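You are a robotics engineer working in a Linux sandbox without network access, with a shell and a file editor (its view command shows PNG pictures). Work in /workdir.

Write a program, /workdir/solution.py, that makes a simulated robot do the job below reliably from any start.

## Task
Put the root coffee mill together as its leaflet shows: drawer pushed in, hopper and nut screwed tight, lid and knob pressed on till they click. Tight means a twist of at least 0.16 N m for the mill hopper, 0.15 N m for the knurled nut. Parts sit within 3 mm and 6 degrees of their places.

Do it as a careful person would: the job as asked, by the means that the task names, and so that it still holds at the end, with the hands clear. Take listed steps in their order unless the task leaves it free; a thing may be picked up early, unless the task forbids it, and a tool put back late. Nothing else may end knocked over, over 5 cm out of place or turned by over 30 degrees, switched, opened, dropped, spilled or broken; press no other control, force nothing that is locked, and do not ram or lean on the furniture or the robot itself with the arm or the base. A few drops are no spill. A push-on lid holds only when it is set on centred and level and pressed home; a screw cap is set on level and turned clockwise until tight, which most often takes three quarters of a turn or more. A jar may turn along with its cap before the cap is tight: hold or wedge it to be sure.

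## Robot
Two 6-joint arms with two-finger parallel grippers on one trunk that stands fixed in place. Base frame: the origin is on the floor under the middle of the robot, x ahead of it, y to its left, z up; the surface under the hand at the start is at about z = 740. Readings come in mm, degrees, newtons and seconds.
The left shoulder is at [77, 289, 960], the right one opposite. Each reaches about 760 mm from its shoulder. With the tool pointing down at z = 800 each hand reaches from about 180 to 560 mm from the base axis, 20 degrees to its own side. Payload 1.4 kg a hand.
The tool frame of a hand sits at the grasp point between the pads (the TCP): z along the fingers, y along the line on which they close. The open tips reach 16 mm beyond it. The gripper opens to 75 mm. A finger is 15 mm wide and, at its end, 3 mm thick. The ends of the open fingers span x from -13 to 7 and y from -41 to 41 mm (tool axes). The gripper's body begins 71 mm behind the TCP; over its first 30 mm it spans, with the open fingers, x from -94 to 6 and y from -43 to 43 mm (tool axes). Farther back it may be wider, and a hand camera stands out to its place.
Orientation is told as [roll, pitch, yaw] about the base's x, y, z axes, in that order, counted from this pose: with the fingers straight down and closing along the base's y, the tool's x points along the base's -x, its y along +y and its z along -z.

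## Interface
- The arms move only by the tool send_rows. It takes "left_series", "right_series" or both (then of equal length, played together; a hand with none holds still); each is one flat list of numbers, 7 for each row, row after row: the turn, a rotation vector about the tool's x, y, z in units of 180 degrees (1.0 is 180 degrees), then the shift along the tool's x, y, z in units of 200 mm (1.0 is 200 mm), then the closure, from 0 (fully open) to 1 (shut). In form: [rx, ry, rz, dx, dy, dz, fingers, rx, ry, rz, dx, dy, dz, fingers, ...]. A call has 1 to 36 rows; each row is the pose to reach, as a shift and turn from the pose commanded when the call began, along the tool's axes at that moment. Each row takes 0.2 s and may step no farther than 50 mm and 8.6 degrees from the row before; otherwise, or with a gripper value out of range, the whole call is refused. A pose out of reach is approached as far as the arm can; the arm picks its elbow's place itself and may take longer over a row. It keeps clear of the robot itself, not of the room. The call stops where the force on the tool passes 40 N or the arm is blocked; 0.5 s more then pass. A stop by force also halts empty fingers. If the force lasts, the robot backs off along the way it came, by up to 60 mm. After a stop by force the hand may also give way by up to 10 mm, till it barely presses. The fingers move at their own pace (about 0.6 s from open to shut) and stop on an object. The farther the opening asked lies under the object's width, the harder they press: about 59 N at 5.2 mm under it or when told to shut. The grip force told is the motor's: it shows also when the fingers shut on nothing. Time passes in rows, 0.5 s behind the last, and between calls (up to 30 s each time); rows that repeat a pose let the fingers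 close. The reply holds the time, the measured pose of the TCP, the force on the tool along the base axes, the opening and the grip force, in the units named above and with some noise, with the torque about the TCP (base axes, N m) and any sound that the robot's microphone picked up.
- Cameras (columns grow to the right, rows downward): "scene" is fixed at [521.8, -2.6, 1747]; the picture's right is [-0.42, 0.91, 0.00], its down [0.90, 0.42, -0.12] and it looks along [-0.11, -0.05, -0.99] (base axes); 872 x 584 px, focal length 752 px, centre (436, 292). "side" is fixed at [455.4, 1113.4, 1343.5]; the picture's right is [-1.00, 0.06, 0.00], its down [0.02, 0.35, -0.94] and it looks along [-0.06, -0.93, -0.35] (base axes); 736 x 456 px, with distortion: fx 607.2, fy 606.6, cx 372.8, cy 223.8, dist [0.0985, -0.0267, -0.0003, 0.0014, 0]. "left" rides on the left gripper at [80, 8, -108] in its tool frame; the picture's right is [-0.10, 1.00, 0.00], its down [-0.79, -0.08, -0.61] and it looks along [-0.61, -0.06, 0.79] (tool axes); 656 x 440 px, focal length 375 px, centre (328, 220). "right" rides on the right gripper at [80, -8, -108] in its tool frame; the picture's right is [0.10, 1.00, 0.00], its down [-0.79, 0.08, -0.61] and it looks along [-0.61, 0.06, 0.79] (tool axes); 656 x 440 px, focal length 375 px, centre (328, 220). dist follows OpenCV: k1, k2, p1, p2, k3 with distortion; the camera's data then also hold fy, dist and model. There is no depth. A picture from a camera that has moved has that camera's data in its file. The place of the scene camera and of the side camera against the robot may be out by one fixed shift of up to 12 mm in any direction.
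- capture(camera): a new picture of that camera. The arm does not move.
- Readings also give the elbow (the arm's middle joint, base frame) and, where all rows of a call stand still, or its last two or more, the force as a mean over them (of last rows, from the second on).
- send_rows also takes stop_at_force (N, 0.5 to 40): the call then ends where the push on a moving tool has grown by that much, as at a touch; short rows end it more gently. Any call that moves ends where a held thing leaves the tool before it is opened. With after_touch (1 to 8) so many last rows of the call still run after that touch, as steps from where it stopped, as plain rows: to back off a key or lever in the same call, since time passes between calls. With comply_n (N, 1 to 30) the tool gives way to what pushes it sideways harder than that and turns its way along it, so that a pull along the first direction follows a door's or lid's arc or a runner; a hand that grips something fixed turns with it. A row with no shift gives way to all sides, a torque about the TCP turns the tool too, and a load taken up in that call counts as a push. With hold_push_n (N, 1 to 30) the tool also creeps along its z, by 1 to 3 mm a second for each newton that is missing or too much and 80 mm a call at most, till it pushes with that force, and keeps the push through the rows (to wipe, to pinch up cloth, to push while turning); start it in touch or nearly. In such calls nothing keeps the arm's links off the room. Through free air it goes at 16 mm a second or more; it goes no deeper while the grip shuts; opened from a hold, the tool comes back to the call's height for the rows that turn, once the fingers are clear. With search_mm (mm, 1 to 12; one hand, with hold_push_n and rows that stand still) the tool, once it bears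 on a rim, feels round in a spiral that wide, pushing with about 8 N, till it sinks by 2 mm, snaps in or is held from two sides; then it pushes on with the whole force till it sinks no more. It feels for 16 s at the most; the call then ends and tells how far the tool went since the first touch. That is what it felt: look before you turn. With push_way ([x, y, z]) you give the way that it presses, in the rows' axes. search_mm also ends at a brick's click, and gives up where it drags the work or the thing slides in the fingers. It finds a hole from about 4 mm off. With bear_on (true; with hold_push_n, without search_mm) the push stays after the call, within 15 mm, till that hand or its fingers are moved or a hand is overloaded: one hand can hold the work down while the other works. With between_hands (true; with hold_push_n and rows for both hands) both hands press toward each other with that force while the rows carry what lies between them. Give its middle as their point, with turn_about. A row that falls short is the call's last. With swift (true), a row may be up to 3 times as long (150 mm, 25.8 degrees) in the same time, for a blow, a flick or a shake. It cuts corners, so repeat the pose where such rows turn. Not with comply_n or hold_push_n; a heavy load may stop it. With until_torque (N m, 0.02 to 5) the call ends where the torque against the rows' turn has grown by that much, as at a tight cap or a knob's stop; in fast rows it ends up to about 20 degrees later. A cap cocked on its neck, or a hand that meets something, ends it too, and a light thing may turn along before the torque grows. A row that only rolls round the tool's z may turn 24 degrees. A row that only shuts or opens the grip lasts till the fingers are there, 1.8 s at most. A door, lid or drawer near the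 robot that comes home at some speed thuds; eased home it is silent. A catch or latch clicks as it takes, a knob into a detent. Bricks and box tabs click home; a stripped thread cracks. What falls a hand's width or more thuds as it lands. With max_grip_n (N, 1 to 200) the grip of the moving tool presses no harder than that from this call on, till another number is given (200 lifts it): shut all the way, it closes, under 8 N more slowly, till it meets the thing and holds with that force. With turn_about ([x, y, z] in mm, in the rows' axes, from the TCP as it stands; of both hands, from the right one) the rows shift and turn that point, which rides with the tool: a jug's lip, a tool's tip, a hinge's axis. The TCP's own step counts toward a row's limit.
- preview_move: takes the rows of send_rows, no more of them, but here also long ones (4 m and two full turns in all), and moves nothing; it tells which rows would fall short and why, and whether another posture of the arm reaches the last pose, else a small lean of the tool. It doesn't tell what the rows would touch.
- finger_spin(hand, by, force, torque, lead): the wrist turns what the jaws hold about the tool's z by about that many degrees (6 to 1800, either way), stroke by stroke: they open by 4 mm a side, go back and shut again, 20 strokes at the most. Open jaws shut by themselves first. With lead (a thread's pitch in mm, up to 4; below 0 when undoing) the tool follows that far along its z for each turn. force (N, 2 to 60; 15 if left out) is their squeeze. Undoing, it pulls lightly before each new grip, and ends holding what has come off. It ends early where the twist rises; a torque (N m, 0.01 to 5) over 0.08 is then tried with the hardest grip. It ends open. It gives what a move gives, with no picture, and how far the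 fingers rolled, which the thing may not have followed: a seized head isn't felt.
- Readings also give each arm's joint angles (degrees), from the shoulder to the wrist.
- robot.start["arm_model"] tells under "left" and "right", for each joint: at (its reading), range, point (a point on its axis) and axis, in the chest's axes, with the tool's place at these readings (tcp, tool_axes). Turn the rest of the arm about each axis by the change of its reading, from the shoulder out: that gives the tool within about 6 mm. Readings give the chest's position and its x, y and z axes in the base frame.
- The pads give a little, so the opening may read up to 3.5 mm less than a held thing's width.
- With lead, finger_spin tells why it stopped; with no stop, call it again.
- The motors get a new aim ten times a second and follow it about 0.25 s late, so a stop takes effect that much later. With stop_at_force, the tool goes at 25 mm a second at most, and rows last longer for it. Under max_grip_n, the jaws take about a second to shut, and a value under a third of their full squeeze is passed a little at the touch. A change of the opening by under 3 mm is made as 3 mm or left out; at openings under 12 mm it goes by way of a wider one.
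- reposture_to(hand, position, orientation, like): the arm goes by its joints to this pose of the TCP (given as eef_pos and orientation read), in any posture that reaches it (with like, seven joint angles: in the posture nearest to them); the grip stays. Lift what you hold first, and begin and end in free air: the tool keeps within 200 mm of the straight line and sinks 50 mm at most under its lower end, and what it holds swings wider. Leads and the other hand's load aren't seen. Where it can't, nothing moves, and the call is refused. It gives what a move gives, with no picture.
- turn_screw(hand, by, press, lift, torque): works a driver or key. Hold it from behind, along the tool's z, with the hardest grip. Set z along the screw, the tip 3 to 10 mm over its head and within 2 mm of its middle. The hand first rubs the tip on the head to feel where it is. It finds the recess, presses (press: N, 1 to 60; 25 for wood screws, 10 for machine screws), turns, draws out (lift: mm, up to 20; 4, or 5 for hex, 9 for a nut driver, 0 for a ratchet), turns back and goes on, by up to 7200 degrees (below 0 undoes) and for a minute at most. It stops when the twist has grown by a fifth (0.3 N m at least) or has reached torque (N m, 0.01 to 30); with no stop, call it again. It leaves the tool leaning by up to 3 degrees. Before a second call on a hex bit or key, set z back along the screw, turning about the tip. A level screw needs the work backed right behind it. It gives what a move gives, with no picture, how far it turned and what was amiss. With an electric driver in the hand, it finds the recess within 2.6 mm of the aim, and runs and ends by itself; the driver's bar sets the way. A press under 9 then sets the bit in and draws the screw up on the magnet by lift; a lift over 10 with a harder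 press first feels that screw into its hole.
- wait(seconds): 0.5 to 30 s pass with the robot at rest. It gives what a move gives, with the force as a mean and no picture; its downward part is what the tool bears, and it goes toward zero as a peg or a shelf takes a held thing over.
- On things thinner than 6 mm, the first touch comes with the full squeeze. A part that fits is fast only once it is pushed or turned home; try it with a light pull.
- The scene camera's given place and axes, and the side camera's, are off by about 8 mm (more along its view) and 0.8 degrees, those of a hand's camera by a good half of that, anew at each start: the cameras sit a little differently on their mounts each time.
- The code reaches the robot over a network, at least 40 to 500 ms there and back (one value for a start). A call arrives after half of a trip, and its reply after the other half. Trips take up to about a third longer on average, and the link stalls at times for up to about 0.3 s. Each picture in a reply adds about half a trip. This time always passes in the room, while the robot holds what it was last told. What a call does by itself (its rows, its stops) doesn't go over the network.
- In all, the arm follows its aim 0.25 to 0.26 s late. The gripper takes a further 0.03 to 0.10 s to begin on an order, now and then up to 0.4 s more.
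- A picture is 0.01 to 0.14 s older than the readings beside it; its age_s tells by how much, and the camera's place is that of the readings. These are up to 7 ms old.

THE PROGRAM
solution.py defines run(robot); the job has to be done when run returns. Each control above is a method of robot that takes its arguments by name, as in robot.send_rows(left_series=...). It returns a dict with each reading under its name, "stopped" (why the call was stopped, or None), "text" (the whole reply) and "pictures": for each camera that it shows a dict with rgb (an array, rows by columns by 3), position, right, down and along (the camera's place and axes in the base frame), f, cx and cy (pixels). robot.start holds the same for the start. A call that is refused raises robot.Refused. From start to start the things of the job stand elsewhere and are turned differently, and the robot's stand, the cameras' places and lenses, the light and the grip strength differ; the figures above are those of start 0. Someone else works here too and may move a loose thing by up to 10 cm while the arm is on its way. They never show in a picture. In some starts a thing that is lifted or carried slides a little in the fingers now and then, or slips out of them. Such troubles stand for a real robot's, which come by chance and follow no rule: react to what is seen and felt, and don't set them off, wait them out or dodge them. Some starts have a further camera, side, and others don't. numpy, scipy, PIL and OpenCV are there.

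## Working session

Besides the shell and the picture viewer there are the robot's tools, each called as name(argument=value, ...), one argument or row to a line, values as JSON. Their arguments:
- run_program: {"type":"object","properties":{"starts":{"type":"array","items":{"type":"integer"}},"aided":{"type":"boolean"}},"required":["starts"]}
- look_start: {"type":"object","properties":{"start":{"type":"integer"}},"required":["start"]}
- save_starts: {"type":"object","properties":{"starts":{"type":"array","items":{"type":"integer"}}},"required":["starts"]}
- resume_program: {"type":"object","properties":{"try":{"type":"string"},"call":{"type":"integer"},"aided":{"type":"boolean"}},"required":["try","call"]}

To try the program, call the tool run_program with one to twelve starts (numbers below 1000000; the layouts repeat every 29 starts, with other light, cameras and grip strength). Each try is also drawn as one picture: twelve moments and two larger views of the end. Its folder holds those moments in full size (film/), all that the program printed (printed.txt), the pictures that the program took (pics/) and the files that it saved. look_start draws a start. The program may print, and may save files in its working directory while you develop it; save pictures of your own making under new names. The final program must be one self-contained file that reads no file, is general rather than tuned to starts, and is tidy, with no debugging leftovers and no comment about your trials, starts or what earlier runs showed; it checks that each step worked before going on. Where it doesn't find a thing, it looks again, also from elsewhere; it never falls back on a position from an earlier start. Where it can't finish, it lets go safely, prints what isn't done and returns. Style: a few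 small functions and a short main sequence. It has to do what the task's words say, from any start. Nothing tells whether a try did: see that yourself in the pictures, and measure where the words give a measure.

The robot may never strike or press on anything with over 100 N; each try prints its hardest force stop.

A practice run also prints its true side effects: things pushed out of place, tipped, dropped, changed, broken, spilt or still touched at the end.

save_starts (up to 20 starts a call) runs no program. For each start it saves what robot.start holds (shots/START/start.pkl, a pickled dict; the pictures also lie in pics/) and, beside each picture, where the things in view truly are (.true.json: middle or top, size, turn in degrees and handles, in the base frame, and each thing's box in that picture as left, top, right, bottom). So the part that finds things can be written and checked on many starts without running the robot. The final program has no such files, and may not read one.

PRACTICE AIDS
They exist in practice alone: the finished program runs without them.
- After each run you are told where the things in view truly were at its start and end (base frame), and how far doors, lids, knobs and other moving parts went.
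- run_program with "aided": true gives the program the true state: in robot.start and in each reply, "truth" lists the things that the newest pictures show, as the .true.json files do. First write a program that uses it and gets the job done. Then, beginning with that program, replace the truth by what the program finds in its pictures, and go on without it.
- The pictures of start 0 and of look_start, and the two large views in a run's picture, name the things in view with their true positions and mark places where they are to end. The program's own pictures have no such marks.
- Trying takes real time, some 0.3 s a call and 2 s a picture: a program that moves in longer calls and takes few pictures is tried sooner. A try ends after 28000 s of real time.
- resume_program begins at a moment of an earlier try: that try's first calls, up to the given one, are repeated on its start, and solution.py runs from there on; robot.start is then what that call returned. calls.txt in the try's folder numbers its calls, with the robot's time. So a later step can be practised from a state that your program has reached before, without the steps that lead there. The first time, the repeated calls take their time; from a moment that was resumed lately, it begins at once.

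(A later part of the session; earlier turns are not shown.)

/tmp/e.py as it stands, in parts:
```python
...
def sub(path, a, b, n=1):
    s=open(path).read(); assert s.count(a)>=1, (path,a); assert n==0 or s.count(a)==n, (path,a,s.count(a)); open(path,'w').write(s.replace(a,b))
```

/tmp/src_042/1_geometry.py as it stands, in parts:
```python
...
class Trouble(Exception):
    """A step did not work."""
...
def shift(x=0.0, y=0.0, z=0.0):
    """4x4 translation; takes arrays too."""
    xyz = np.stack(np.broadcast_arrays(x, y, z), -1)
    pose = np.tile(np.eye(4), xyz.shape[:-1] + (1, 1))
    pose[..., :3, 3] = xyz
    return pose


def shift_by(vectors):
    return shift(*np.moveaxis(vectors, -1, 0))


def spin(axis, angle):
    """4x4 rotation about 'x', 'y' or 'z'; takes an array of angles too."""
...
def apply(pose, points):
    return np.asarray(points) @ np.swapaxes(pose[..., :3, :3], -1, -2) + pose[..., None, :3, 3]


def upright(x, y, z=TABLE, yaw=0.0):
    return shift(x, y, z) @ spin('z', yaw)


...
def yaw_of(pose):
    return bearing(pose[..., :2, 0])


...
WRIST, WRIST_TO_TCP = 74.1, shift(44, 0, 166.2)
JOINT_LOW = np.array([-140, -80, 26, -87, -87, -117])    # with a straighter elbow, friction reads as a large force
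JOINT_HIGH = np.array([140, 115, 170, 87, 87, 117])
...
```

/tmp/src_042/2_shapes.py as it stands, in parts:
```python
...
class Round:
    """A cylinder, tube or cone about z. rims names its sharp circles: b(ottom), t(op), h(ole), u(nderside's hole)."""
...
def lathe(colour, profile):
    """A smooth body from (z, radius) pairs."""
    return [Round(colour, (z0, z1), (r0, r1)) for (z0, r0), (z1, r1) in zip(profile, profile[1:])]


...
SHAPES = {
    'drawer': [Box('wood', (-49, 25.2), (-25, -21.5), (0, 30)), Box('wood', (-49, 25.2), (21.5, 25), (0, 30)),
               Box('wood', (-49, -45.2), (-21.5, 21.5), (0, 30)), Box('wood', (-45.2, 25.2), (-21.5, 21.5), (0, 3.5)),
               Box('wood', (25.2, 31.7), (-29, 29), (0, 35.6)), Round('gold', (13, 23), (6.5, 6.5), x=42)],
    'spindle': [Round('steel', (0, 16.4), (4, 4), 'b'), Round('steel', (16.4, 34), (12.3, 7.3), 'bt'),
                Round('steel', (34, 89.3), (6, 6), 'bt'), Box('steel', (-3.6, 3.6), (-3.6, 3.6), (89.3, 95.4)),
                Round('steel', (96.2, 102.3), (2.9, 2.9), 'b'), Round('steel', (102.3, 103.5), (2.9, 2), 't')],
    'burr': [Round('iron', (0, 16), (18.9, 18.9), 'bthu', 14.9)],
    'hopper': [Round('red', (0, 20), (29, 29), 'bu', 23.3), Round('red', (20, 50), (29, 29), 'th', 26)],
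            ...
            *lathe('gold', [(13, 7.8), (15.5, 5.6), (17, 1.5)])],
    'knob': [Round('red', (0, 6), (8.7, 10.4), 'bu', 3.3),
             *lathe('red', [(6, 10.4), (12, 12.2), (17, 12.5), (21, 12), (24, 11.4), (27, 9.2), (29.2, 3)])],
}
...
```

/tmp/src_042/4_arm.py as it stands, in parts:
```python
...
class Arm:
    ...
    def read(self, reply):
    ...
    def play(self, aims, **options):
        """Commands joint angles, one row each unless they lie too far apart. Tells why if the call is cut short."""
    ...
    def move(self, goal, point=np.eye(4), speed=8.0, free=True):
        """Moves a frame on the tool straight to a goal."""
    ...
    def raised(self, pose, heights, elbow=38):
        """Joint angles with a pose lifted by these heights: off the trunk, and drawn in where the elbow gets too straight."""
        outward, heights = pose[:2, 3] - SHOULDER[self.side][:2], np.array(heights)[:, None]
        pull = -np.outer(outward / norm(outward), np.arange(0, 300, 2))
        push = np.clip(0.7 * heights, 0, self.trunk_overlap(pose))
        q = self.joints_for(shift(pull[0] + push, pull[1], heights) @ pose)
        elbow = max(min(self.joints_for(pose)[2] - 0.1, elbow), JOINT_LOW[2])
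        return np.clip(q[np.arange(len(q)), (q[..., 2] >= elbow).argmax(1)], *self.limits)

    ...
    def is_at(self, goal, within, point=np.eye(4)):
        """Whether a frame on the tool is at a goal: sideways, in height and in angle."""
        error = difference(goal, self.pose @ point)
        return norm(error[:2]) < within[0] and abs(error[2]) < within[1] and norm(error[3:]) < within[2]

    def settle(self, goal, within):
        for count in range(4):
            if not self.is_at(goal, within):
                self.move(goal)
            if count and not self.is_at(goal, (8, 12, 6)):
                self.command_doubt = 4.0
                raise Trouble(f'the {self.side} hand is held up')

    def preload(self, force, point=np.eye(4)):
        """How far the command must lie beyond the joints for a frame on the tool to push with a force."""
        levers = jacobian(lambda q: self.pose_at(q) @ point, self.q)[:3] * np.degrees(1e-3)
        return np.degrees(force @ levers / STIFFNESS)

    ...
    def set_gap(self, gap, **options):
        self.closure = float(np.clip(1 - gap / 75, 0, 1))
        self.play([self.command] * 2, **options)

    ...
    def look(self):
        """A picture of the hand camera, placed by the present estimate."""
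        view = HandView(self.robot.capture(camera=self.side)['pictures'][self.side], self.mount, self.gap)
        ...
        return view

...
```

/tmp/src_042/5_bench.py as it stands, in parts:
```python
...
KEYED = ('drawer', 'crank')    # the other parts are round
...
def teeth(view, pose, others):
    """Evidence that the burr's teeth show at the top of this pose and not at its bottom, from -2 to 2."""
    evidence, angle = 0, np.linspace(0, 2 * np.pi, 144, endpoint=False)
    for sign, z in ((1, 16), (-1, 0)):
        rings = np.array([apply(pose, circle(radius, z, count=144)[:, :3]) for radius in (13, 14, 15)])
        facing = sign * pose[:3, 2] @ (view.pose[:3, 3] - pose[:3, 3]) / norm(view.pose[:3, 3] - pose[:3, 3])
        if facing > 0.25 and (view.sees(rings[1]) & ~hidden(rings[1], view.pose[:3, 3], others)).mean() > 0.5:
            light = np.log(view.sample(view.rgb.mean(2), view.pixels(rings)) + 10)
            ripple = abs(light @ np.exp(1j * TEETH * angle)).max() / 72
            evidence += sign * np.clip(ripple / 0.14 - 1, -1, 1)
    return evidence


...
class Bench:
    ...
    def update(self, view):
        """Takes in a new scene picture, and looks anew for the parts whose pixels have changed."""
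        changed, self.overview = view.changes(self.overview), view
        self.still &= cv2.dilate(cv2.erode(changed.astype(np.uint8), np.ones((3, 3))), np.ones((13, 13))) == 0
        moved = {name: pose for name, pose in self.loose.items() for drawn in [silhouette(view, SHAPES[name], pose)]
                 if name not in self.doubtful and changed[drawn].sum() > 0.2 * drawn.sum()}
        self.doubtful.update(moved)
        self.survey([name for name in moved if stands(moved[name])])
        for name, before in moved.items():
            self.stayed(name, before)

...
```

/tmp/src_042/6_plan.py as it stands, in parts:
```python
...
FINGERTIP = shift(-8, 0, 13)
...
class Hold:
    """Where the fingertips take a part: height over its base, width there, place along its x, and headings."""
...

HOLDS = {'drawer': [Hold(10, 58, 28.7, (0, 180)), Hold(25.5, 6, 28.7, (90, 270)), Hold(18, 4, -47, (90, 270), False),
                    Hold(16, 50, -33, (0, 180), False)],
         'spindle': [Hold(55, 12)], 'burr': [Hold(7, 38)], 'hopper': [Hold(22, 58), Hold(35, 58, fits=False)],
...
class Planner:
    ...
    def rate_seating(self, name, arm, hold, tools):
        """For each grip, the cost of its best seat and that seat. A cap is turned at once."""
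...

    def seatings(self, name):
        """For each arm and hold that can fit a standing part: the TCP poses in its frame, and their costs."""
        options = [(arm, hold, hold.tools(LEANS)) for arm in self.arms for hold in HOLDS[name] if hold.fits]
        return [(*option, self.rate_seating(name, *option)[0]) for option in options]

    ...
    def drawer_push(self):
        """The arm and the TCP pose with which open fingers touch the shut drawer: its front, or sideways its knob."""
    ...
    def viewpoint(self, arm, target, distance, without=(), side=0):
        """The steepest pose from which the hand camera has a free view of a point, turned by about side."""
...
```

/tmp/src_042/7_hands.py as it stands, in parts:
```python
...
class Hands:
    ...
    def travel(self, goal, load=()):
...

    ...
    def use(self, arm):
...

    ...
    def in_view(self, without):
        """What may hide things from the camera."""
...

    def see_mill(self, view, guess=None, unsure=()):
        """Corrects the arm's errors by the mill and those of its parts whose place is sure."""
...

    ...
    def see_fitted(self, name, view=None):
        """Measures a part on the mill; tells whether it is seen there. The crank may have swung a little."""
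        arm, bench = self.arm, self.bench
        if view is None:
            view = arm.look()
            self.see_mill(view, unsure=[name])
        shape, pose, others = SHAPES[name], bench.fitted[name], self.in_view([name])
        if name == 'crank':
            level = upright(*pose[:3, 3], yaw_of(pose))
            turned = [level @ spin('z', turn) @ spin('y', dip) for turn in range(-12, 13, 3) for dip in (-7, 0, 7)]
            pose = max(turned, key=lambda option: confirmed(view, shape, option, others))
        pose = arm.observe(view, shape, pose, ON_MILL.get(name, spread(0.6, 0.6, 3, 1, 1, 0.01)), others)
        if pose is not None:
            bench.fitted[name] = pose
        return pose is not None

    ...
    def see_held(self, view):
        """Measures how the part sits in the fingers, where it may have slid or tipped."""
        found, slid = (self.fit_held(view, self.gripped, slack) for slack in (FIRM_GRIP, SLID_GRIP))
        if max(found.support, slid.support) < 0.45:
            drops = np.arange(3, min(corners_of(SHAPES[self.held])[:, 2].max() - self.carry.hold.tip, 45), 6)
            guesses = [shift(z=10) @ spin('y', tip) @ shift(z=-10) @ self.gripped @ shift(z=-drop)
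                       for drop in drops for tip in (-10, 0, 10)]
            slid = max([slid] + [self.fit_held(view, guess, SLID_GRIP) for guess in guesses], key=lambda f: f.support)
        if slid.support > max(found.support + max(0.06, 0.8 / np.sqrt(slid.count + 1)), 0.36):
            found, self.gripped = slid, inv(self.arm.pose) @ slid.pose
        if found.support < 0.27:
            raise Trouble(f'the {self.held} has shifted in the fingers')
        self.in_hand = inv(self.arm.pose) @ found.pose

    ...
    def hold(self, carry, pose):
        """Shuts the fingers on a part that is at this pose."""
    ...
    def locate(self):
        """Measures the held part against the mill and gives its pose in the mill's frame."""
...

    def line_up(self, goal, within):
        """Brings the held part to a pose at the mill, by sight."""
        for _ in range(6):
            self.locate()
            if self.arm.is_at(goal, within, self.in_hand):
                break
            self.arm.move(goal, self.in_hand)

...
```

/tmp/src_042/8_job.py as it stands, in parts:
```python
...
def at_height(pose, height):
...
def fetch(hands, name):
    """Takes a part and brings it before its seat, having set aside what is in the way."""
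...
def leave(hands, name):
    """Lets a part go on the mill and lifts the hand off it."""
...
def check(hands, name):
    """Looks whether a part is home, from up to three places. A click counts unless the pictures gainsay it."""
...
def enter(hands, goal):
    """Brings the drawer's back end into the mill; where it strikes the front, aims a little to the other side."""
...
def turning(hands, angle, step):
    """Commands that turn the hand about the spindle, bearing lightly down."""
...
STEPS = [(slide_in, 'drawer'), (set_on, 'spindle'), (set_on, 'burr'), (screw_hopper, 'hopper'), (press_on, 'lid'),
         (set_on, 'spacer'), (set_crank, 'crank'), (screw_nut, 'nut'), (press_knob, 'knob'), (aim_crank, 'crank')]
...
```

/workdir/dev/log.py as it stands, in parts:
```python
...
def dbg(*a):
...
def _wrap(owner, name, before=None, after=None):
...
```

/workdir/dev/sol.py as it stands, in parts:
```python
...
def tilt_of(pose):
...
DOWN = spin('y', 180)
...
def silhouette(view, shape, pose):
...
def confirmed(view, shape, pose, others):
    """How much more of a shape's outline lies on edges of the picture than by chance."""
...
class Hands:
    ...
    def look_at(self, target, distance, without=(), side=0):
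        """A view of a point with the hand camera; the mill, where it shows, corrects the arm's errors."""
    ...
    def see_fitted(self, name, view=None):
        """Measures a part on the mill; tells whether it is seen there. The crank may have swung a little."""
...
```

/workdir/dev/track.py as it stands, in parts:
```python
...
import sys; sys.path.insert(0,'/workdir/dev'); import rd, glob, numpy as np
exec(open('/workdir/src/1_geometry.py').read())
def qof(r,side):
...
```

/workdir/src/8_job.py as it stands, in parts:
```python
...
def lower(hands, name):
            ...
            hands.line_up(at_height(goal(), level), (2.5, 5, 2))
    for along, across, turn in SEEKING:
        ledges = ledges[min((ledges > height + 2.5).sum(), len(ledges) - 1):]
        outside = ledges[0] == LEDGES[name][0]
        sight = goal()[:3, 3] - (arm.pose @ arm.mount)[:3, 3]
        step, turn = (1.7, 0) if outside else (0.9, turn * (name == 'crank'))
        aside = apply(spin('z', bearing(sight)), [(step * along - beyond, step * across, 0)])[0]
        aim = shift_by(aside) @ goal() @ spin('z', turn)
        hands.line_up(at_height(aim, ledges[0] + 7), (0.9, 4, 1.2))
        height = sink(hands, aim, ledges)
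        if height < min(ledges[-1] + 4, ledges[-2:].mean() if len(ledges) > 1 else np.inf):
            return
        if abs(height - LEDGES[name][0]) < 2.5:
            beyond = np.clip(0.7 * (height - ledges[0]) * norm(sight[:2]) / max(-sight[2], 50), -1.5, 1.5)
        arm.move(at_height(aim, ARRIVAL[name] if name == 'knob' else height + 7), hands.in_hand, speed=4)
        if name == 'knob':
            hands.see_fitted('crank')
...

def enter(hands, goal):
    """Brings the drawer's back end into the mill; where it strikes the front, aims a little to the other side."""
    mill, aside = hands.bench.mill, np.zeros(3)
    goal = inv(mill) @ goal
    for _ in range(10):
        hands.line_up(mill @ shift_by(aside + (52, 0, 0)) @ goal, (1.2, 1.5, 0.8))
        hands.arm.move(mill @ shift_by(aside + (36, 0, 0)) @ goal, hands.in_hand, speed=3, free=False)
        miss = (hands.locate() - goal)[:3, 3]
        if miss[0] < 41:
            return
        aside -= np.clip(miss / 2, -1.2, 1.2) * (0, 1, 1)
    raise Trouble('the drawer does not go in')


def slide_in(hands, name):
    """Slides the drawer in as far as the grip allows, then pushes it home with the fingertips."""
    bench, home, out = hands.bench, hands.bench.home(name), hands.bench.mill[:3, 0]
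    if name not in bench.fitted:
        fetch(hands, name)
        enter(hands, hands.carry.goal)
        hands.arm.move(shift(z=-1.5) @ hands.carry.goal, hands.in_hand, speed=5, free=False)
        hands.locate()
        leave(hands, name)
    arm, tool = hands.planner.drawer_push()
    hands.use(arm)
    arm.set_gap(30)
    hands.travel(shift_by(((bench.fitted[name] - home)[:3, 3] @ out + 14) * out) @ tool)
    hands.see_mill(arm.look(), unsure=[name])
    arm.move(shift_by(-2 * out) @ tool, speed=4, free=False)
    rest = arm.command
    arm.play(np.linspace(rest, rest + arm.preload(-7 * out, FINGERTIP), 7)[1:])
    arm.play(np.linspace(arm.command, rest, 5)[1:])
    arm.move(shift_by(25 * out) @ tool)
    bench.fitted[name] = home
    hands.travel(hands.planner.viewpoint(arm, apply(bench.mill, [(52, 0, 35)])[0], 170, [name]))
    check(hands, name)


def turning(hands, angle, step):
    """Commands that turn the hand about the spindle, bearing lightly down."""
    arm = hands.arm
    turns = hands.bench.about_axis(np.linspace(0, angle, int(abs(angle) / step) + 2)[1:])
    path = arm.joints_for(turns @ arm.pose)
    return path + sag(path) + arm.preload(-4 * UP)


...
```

```bash
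cd /workdir; cat /tmp/e.py; cp -r src /tmp/src_045; cat > /tmp/ed.py <<'E'
import sys; sys.path.insert(0,'/tmp'); from e import sub
J,H,P,S,B,A,G=('/workdir/src/'+n for n in ('8_job.py','7_hands.py','6_plan.py','2_shapes.py','5_bench.py','4_arm.py','1_geometry.py'))
s=open(J).read()
a=s.index('def enter('); b=s.index('def turning(')
s=s[:a]+'''def enter(hands, goal):
    """Brings the drawer's back end into the mill; where it strikes the front, tries a little aside."""
    mill, aside = hands.bench.mill, np.zeros(3)
    goal = inv(mill) @ goal
    for offset in [(0, y, 0) for y in (0, 0, -1.7, 1.7, -3.4, 3.4, -5, 5)] + [(0, 0, -2.5), (0, 0, 2.5)]:
        aim = mill @ shift_by(aside + offset)
        hands.line_up(aim @ shift(52) @ goal, (1.2, 1.5, 0.8))
        hands.arm.move(aim @ shift(36) @ goal, hands.in_hand, speed=3, free=False)
        miss = (hands.locate() - goal)[:3, 3] - offset
        if miss[0] < 41:
            return
        aside -= np.clip(miss / 2, -1.2, 1.2) * (0, 1, 1)
    raise Trouble('the drawer does not go in')


def push_home(hands, name):
    """Pushes the drawer with the fingertips; where it jams, lets go and pushes again."""
    bench, home, out = hands.bench, hands.bench.home(name), hands.bench.mill[:3, 0]
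    (arm, tool), left = hands.planner.drawer_push(), (bench.fitted[name] - home)[:3, 3] @ out
    hands.use(arm)
    arm.set_gap(30)
    hands.travel(shift_by((left + 16) * out) @ tool)
    for _ in range(4):
        hands.see_mill(arm.look(), unsure=[name])
        arm.settle(shift_by((left + 12) * out) @ tool, (3, 3, 3))
        arm.move(shift_by(-2 * out) @ tool, speed=4, free=False)
        rest = arm.command
        arm.play(np.linspace(rest, rest + arm.preload(-7 * out, FINGERTIP), 7)[1:])
        miss = ((arm.pose - tool) @ FINGERTIP)[:3, 3]
        left = max(miss @ out, 0) + max(miss[2] - 5, 0)
        arm.play(np.linspace(arm.command, rest, 5)[1:])
        arm.move(shift_by((left + 22) * out) @ tool)
        bench.fitted[name] = shift_by(left * out) @ home
        if left < 3:
            return


def slide_in(hands, name):
    """Slides the drawer in as far as the grip allows, then pushes it home."""
    if name not in hands.bench.fitted:
        fetch(hands, name)
        enter(hands, hands.carry.goal)
        hands.arm.move(shift(z=-1.5) @ hands.carry.goal, hands.in_hand, speed=5, free=False)
        hands.locate()
        leave(hands, name)
    push_home(hands, name)
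    hands.travel(hands.planner.viewpoint(hands.arm, apply(hands.bench.mill, [(52, 0, 35)])[0], 170, [name]))
    check(hands, name)


'''+s[b:]
open(J,'w').write(s)
sub(J,"hands.line_up(at_height(aim, ledges[0] + 7), (0.9, 4, 1.2))","hands.line_up(at_height(aim, ledges[0] + 7), (0.9, 4, 1.2), free=outside)")
sub(H,'''    def line_up(self, goal, within):
        """Brings the held part to a pose at the mill, by sight."""
        for _ in range(6):
            self.locate()
            if self.arm.is_at(goal, within, self.in_hand):
                break
            self.arm.move(goal, self.in_hand)''','''    def line_up(self, goal, within, free=True):
        """Brings the held part to a pose at the mill, by sight."""
        for _ in range(6 if free else 3):
            self.locate()
            if self.arm.is_at(goal, within, self.in_hand):
                break
            self.arm.move(goal, self.in_hand, free=free)''')
sub(H,'''"""Measures a part on the mill; tells whether it is seen there. The crank may have swung a little."""''','''"""Measures a part on the mill; tells whether it is seen there. The crank may have swung, the drawer stuck."""''')
sub(H,'''        shape, pose, others = SHAPES[name], bench.fitted[name], self.in_view([name])
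        if name == 'crank':
            level = upright(*pose[:3, 3], yaw_of(pose))
            turned = [level @ spin('z', turn) @ spin('y', dip) for turn in range(-12, 13, 3) for dip in (-7, 0, 7)]
            pose = max(turned, key=lambda option: confirmed(view, shape, option, others))
''','''        shape, pose, others = SHAPES[name], bench.fitted[name], self.in_view([name])
        if name in KEYED:
            level = upright(*pose[:3, 3], yaw_of(pose))
            turned = [level @ spin('z', turn) @ spin('y', dip) for turn in range(-12, 13, 3) for dip in (-7, 0, 7)]
            options = turned if name == 'crank' else bench.home(name) @ shift(np.arange(0, 37, 2))
            pose = max(options, key=lambda option: confirmed(view, shape, option, others))
''')
sub(H,"if slid.support > max(found.support + max(0.06, 0.8 / np.sqrt(slid.count + 1)), 0.36):","if slid.support > max(found.support / 0.8, found.support + 0.8 / np.sqrt(slid.count + 1), 0.36):")
sub(P,'''HOLDS = {'drawer': [Hold(10, 58, 28.7, (0, 180)), Hold(25.5, 6, 28.7, (90, 270)), Hold(18, 4, -47, (90, 270), False),
                    Hold(16, 50, -33, (0, 180), False)],''','''HOLDS = {'drawer': [Hold(10, 58, 28.7, (180,)), Hold(10, 58, 28.7, cost=2), Hold(25.5, 6, 28.7, (90, 270)),
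                    Hold(18, 4, -47, (90, 270), False), Hold(16, 50, -33, (0, 180), False)],''')
sub(P,"return [(*option, self.rate_seating(name, *option)[0]) for option in options]","return [(arm, hold, tools, self.rate_seating(name, arm, hold, tools)[0] + hold.cost) for arm, hold, tools in options]")
sub(S,"Round('iron', (0, 16), (18.9, 18.9), 'bthu', 14.9)","Round('iron', (0, 15.6), (18.7, 18.7), 'bthu', 14.9)")
sub(S,'''[Round('red', (0, 6), (8.7, 10.4), 'bu', 3.3),
             *lathe('red', [(6, 10.4), (12, 12.2), (17, 12.5), (21, 12), (24, 11.4), (27, 9.2), (29.2, 3)])]''','''[Round('red', (0, 6), (8.9, 10.7), 'bu', 3.3),
             *lathe('red', [(6, 10.7), (12, 12.5), (17, 12.85), (21, 12.3), (24, 11.7), (27, 9.5), (29.2, 3)])]''')
sub(B,"((1, 16), (-1, 0))","((1, 15.6), (-1, 0))")
sub(B,'''        moved = {name: pose for name, pose in self.loose.items() for drawn in [silhouette(view, SHAPES[name], pose)]
                 if name not in self.doubtful and changed[drawn].sum() > 0.2 * drawn.sum()}
''','''        drawn = {name: silhouette(view, SHAPES[name], pose) for name, pose in self.loose.items()}
        moved = {name: pose for name, pose in self.loose.items()
                 if name not in self.doubtful and changed[drawn[name]].sum() > 0.2 * drawn[name].sum()}
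''')
sub(G,"np.array([-140, -80, 26,","np.array([-140, -80, 30,")
sub(A,"elbow), JOINT_LOW[2])","elbow), JOINT_LOW[2] + 3)")
E
python3 /tmp/ed.py && dev/build.sh dev/log.py && cat dev/dry.py | head -40; sed -n '/STEP slide_in/,/leave drawer/p' runs/045_start76/dbg.txt | grep "CARRY\|AT " | head -20
```

```text
import re
def sub(path, a, b, n=1):
    s=open(path).read(); assert s.count(a)>=1, (path,a); assert n==0 or s.count(a)==n, (path,a,s.count(a)); open(path,'w').write(s.replace(a,b))
"""dry.py starts: the planner alone through the whole job"""
from tplan import *
import os
pit=lambda T:np.degrees(np.arctan2(-T[2,0],-T[2,2]))
for s in map(int,sys.argv[1:]):
    if not os.path.exists(f'/workdir/shots/{s}/bench.pkl'): continue
    b,P=bench(s); t0=time.time(); out=f'{s:2d} {b.mill[0,3]:.0f},{b.mill[1,3]:.0f},{yaw_of(b.mill):.0f}'; rnd=np.random.default_rng(s)
    for n in SHAPES:
        try:
            if n=='knob':
                d=P.handy_crank_direction(); out+=f' | dir {d}'; b.fitted['crank']=b.about_axis(d)@b.mill@HOMES['crank']
            for k in range(6):
                c=P.next_carry(n); e=min(c.arm.joints_for(p@c.tool)[2] for p in (b.loose[c.name],c.goal))
                if not c.fits or c.cost>8 or e<40 or n=='knob': out+=f' | {c.name[:4]}{"" if c.fits else "~"} {c.arm.side[0]}{pit(c.goal@c.tool):.0f} c{c.cost:.0f} e{e:.0f}'
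                if not c.fits: b.put(c.name,c.goal)
                else: break
        except Trouble as e: out+=' | !!'+str(e)
        del b.loose[n]; b.fitted[n]=b.home(n) if n!='crank' else c.goal
        if n=='spindle': b.fitted[n]=b.fitted[n]@spin('z',rnd.uniform(0,90))
        try:
            if n=='drawer': P.drawer_push()
            if n=='hopper': P.stroke(n)
            if n=='nut': P.stroke(n); b.fitted['crank']=b.fitted['crank']@spin('z',-45); P.crank_stop()
        except Trouble as e: out+=' | !!'+str(e)
    print(out,f'{time.time()-t0:.0f}s',flush=True)
[16] CARRY drawer left pitch 33 33 cost 7.2 tip 16 ('aside', array([ 340.1, -201.2]), 0)
[37] CARRY burr right pitch 18 18 cost 5.7 tip 7 ('aside', array([484.,  -9.]), 0)
[46] CARRY burr right pitch 13 13 cost 4.9 tip 7 ('aside', array([ 412., -417.]), 0)
[58] CARRY drawer right pitch 0 0 cost 2.1 tip 10 SEAT
[72]    AT [109.1  -1.1  13.8] [-0.2  0. ] yaw -0.0 gap 56.9 lag [-0.  0.  0.  0. -0. -0.]
[74]    AT [99.8  1.5 12.4] [0.3 0.2] yaw -0.2 gap 56.9 lag [ 0.  -0.  -0.  -0.1  0.1 -0.1]
[76]    AT [99.7 -0.5 13.7] [0.1 0. ] yaw 0.1 gap 56.9 lag [ 0.  -0.   0.2 -0.2  0.   0.1]
[78]    AT [91.9 -2.  13.7] [-0.  -0.6] yaw 0.7 gap 56.9 lag [-0.6  0.1  0.2 -0.4 -0.8 -0.1]
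[79]    AT [92.  -2.1 13.7] [-0.  -0.7] yaw 0.7 gap 56.9 lag [-0.6  0.1  0.2 -0.4 -0.8 -0.1]
[81]    AT [99.2  1.5 11.9] [0.  0.1] yaw 0.1 gap 56.9 lag [ 0.  -0.1 -0.1  0.1  0.1  0.1]
[83]    AT [91.9 -1.8 12.7] [-0.2 -0.5] yaw 0.5 gap 56.9 lag [-0.7  0.   0.2 -0.1 -0.8 -0.2]
[84]    AT [91.9 -1.9 12.8] [-0.2 -0.6] yaw 0.6 gap 56.9 lag [-0.7  0.   0.2 -0.1 -0.8 -0.2]
[86]    AT [101.4   1.3  12.3] [-0.1 -0.2] yaw 0.1 gap 56.9 lag [-0.1 -0.1  0.1 -0.  -0.2  0. ]
[88]    AT [99.8  3.1 12.3] [0.2 0. ] yaw -0.1 gap 56.9 lag [-0.   0.  -0.2  0.   0.1 -0.1]
[90]    AT [100.    1.9  12.5] [-0. -0.] yaw -0.1 gap 56.9 lag [ 0.  -0.   0.  -0.  -0.1 -0. ]
[92]    AT [92.6  0.1 11.8] [-0.1 -0.8] yaw 0.5 gap 56.9 lag [-0.7  0.  -0.  -0.  -0.9 -0.2]
[93]    AT [92.6  0.1 11.7] [-0.1 -0.8] yaw 0.5 gap 56.9 lag [-0.7  0.  -0.  -0.  -0.9 -0.2]
[95]    AT [99.9  1.9 12.4] [-0.  -0.2] yaw -0.0 gap 56.9 lag [ 0.1 -0.1 -0.   0.1 -0.1  0.1]
[97]    AT [92.7  0.9 12.8] [ 0.  -0.8] yaw 0.5 gap 56.9 lag [-0.8  0.1 -0.1 -0.1 -0.8 -0.3]
[98]    AT [92.7  0.9 12.8] [ 0.  -0.8] yaw 0.5 gap 56.9 lag [-0.8  0.1 -0.1 -0.1 -0.8 -0.3]
```

```bash
cd /workdir; cat > /tmp/ed.py <<'E'
import sys; sys.path.insert(0,'/tmp'); from e import sub
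J='/workdir/src/8_job.py'
sub(J,'''    if name not in hands.bench.fitted:
        fetch(hands, name)
        enter(hands, hands.carry.goal)''','''    front = apply(hands.bench.mill, [(52, 0, 35)])[0]
    if name in hands.bench.fitted:
        hands.see_fitted(name, hands.look_at(front, 170, [name]))
    else:
        fetch(hands, name)
        enter(hands, hands.carry.goal)''')
sub(J,"hands.planner.viewpoint(hands.arm, apply(hands.bench.mill, [(52, 0, 35)])[0], 170, [name])","hands.planner.viewpoint(hands.arm, front, 170, [name])")
E
python3 /tmp/ed.py; cat > /tmp/one.py <<'E'

del STEPS[1:]
def _pp(r, arm, *a, **k):
    if _sys._getframe(2).f_code.co_name == 'push_home':
        L = _sys._getframe(2).f_locals; dbg('   PUSH', inv(L['bench'].mill)[:3, :3] @ ((arm.pose - L['tool']) @ FINGERTIP)[:3, 3], 'F', arm.reply[arm.side + '_contact_force'], 'pitch', round(tilt_of(L['tool'] @ DOWN)))
_wrap(Arm, 'play', after=_pp)
E
dev/build.sh dev/log.py /tmp/one.py
```

```text
(no output)
```

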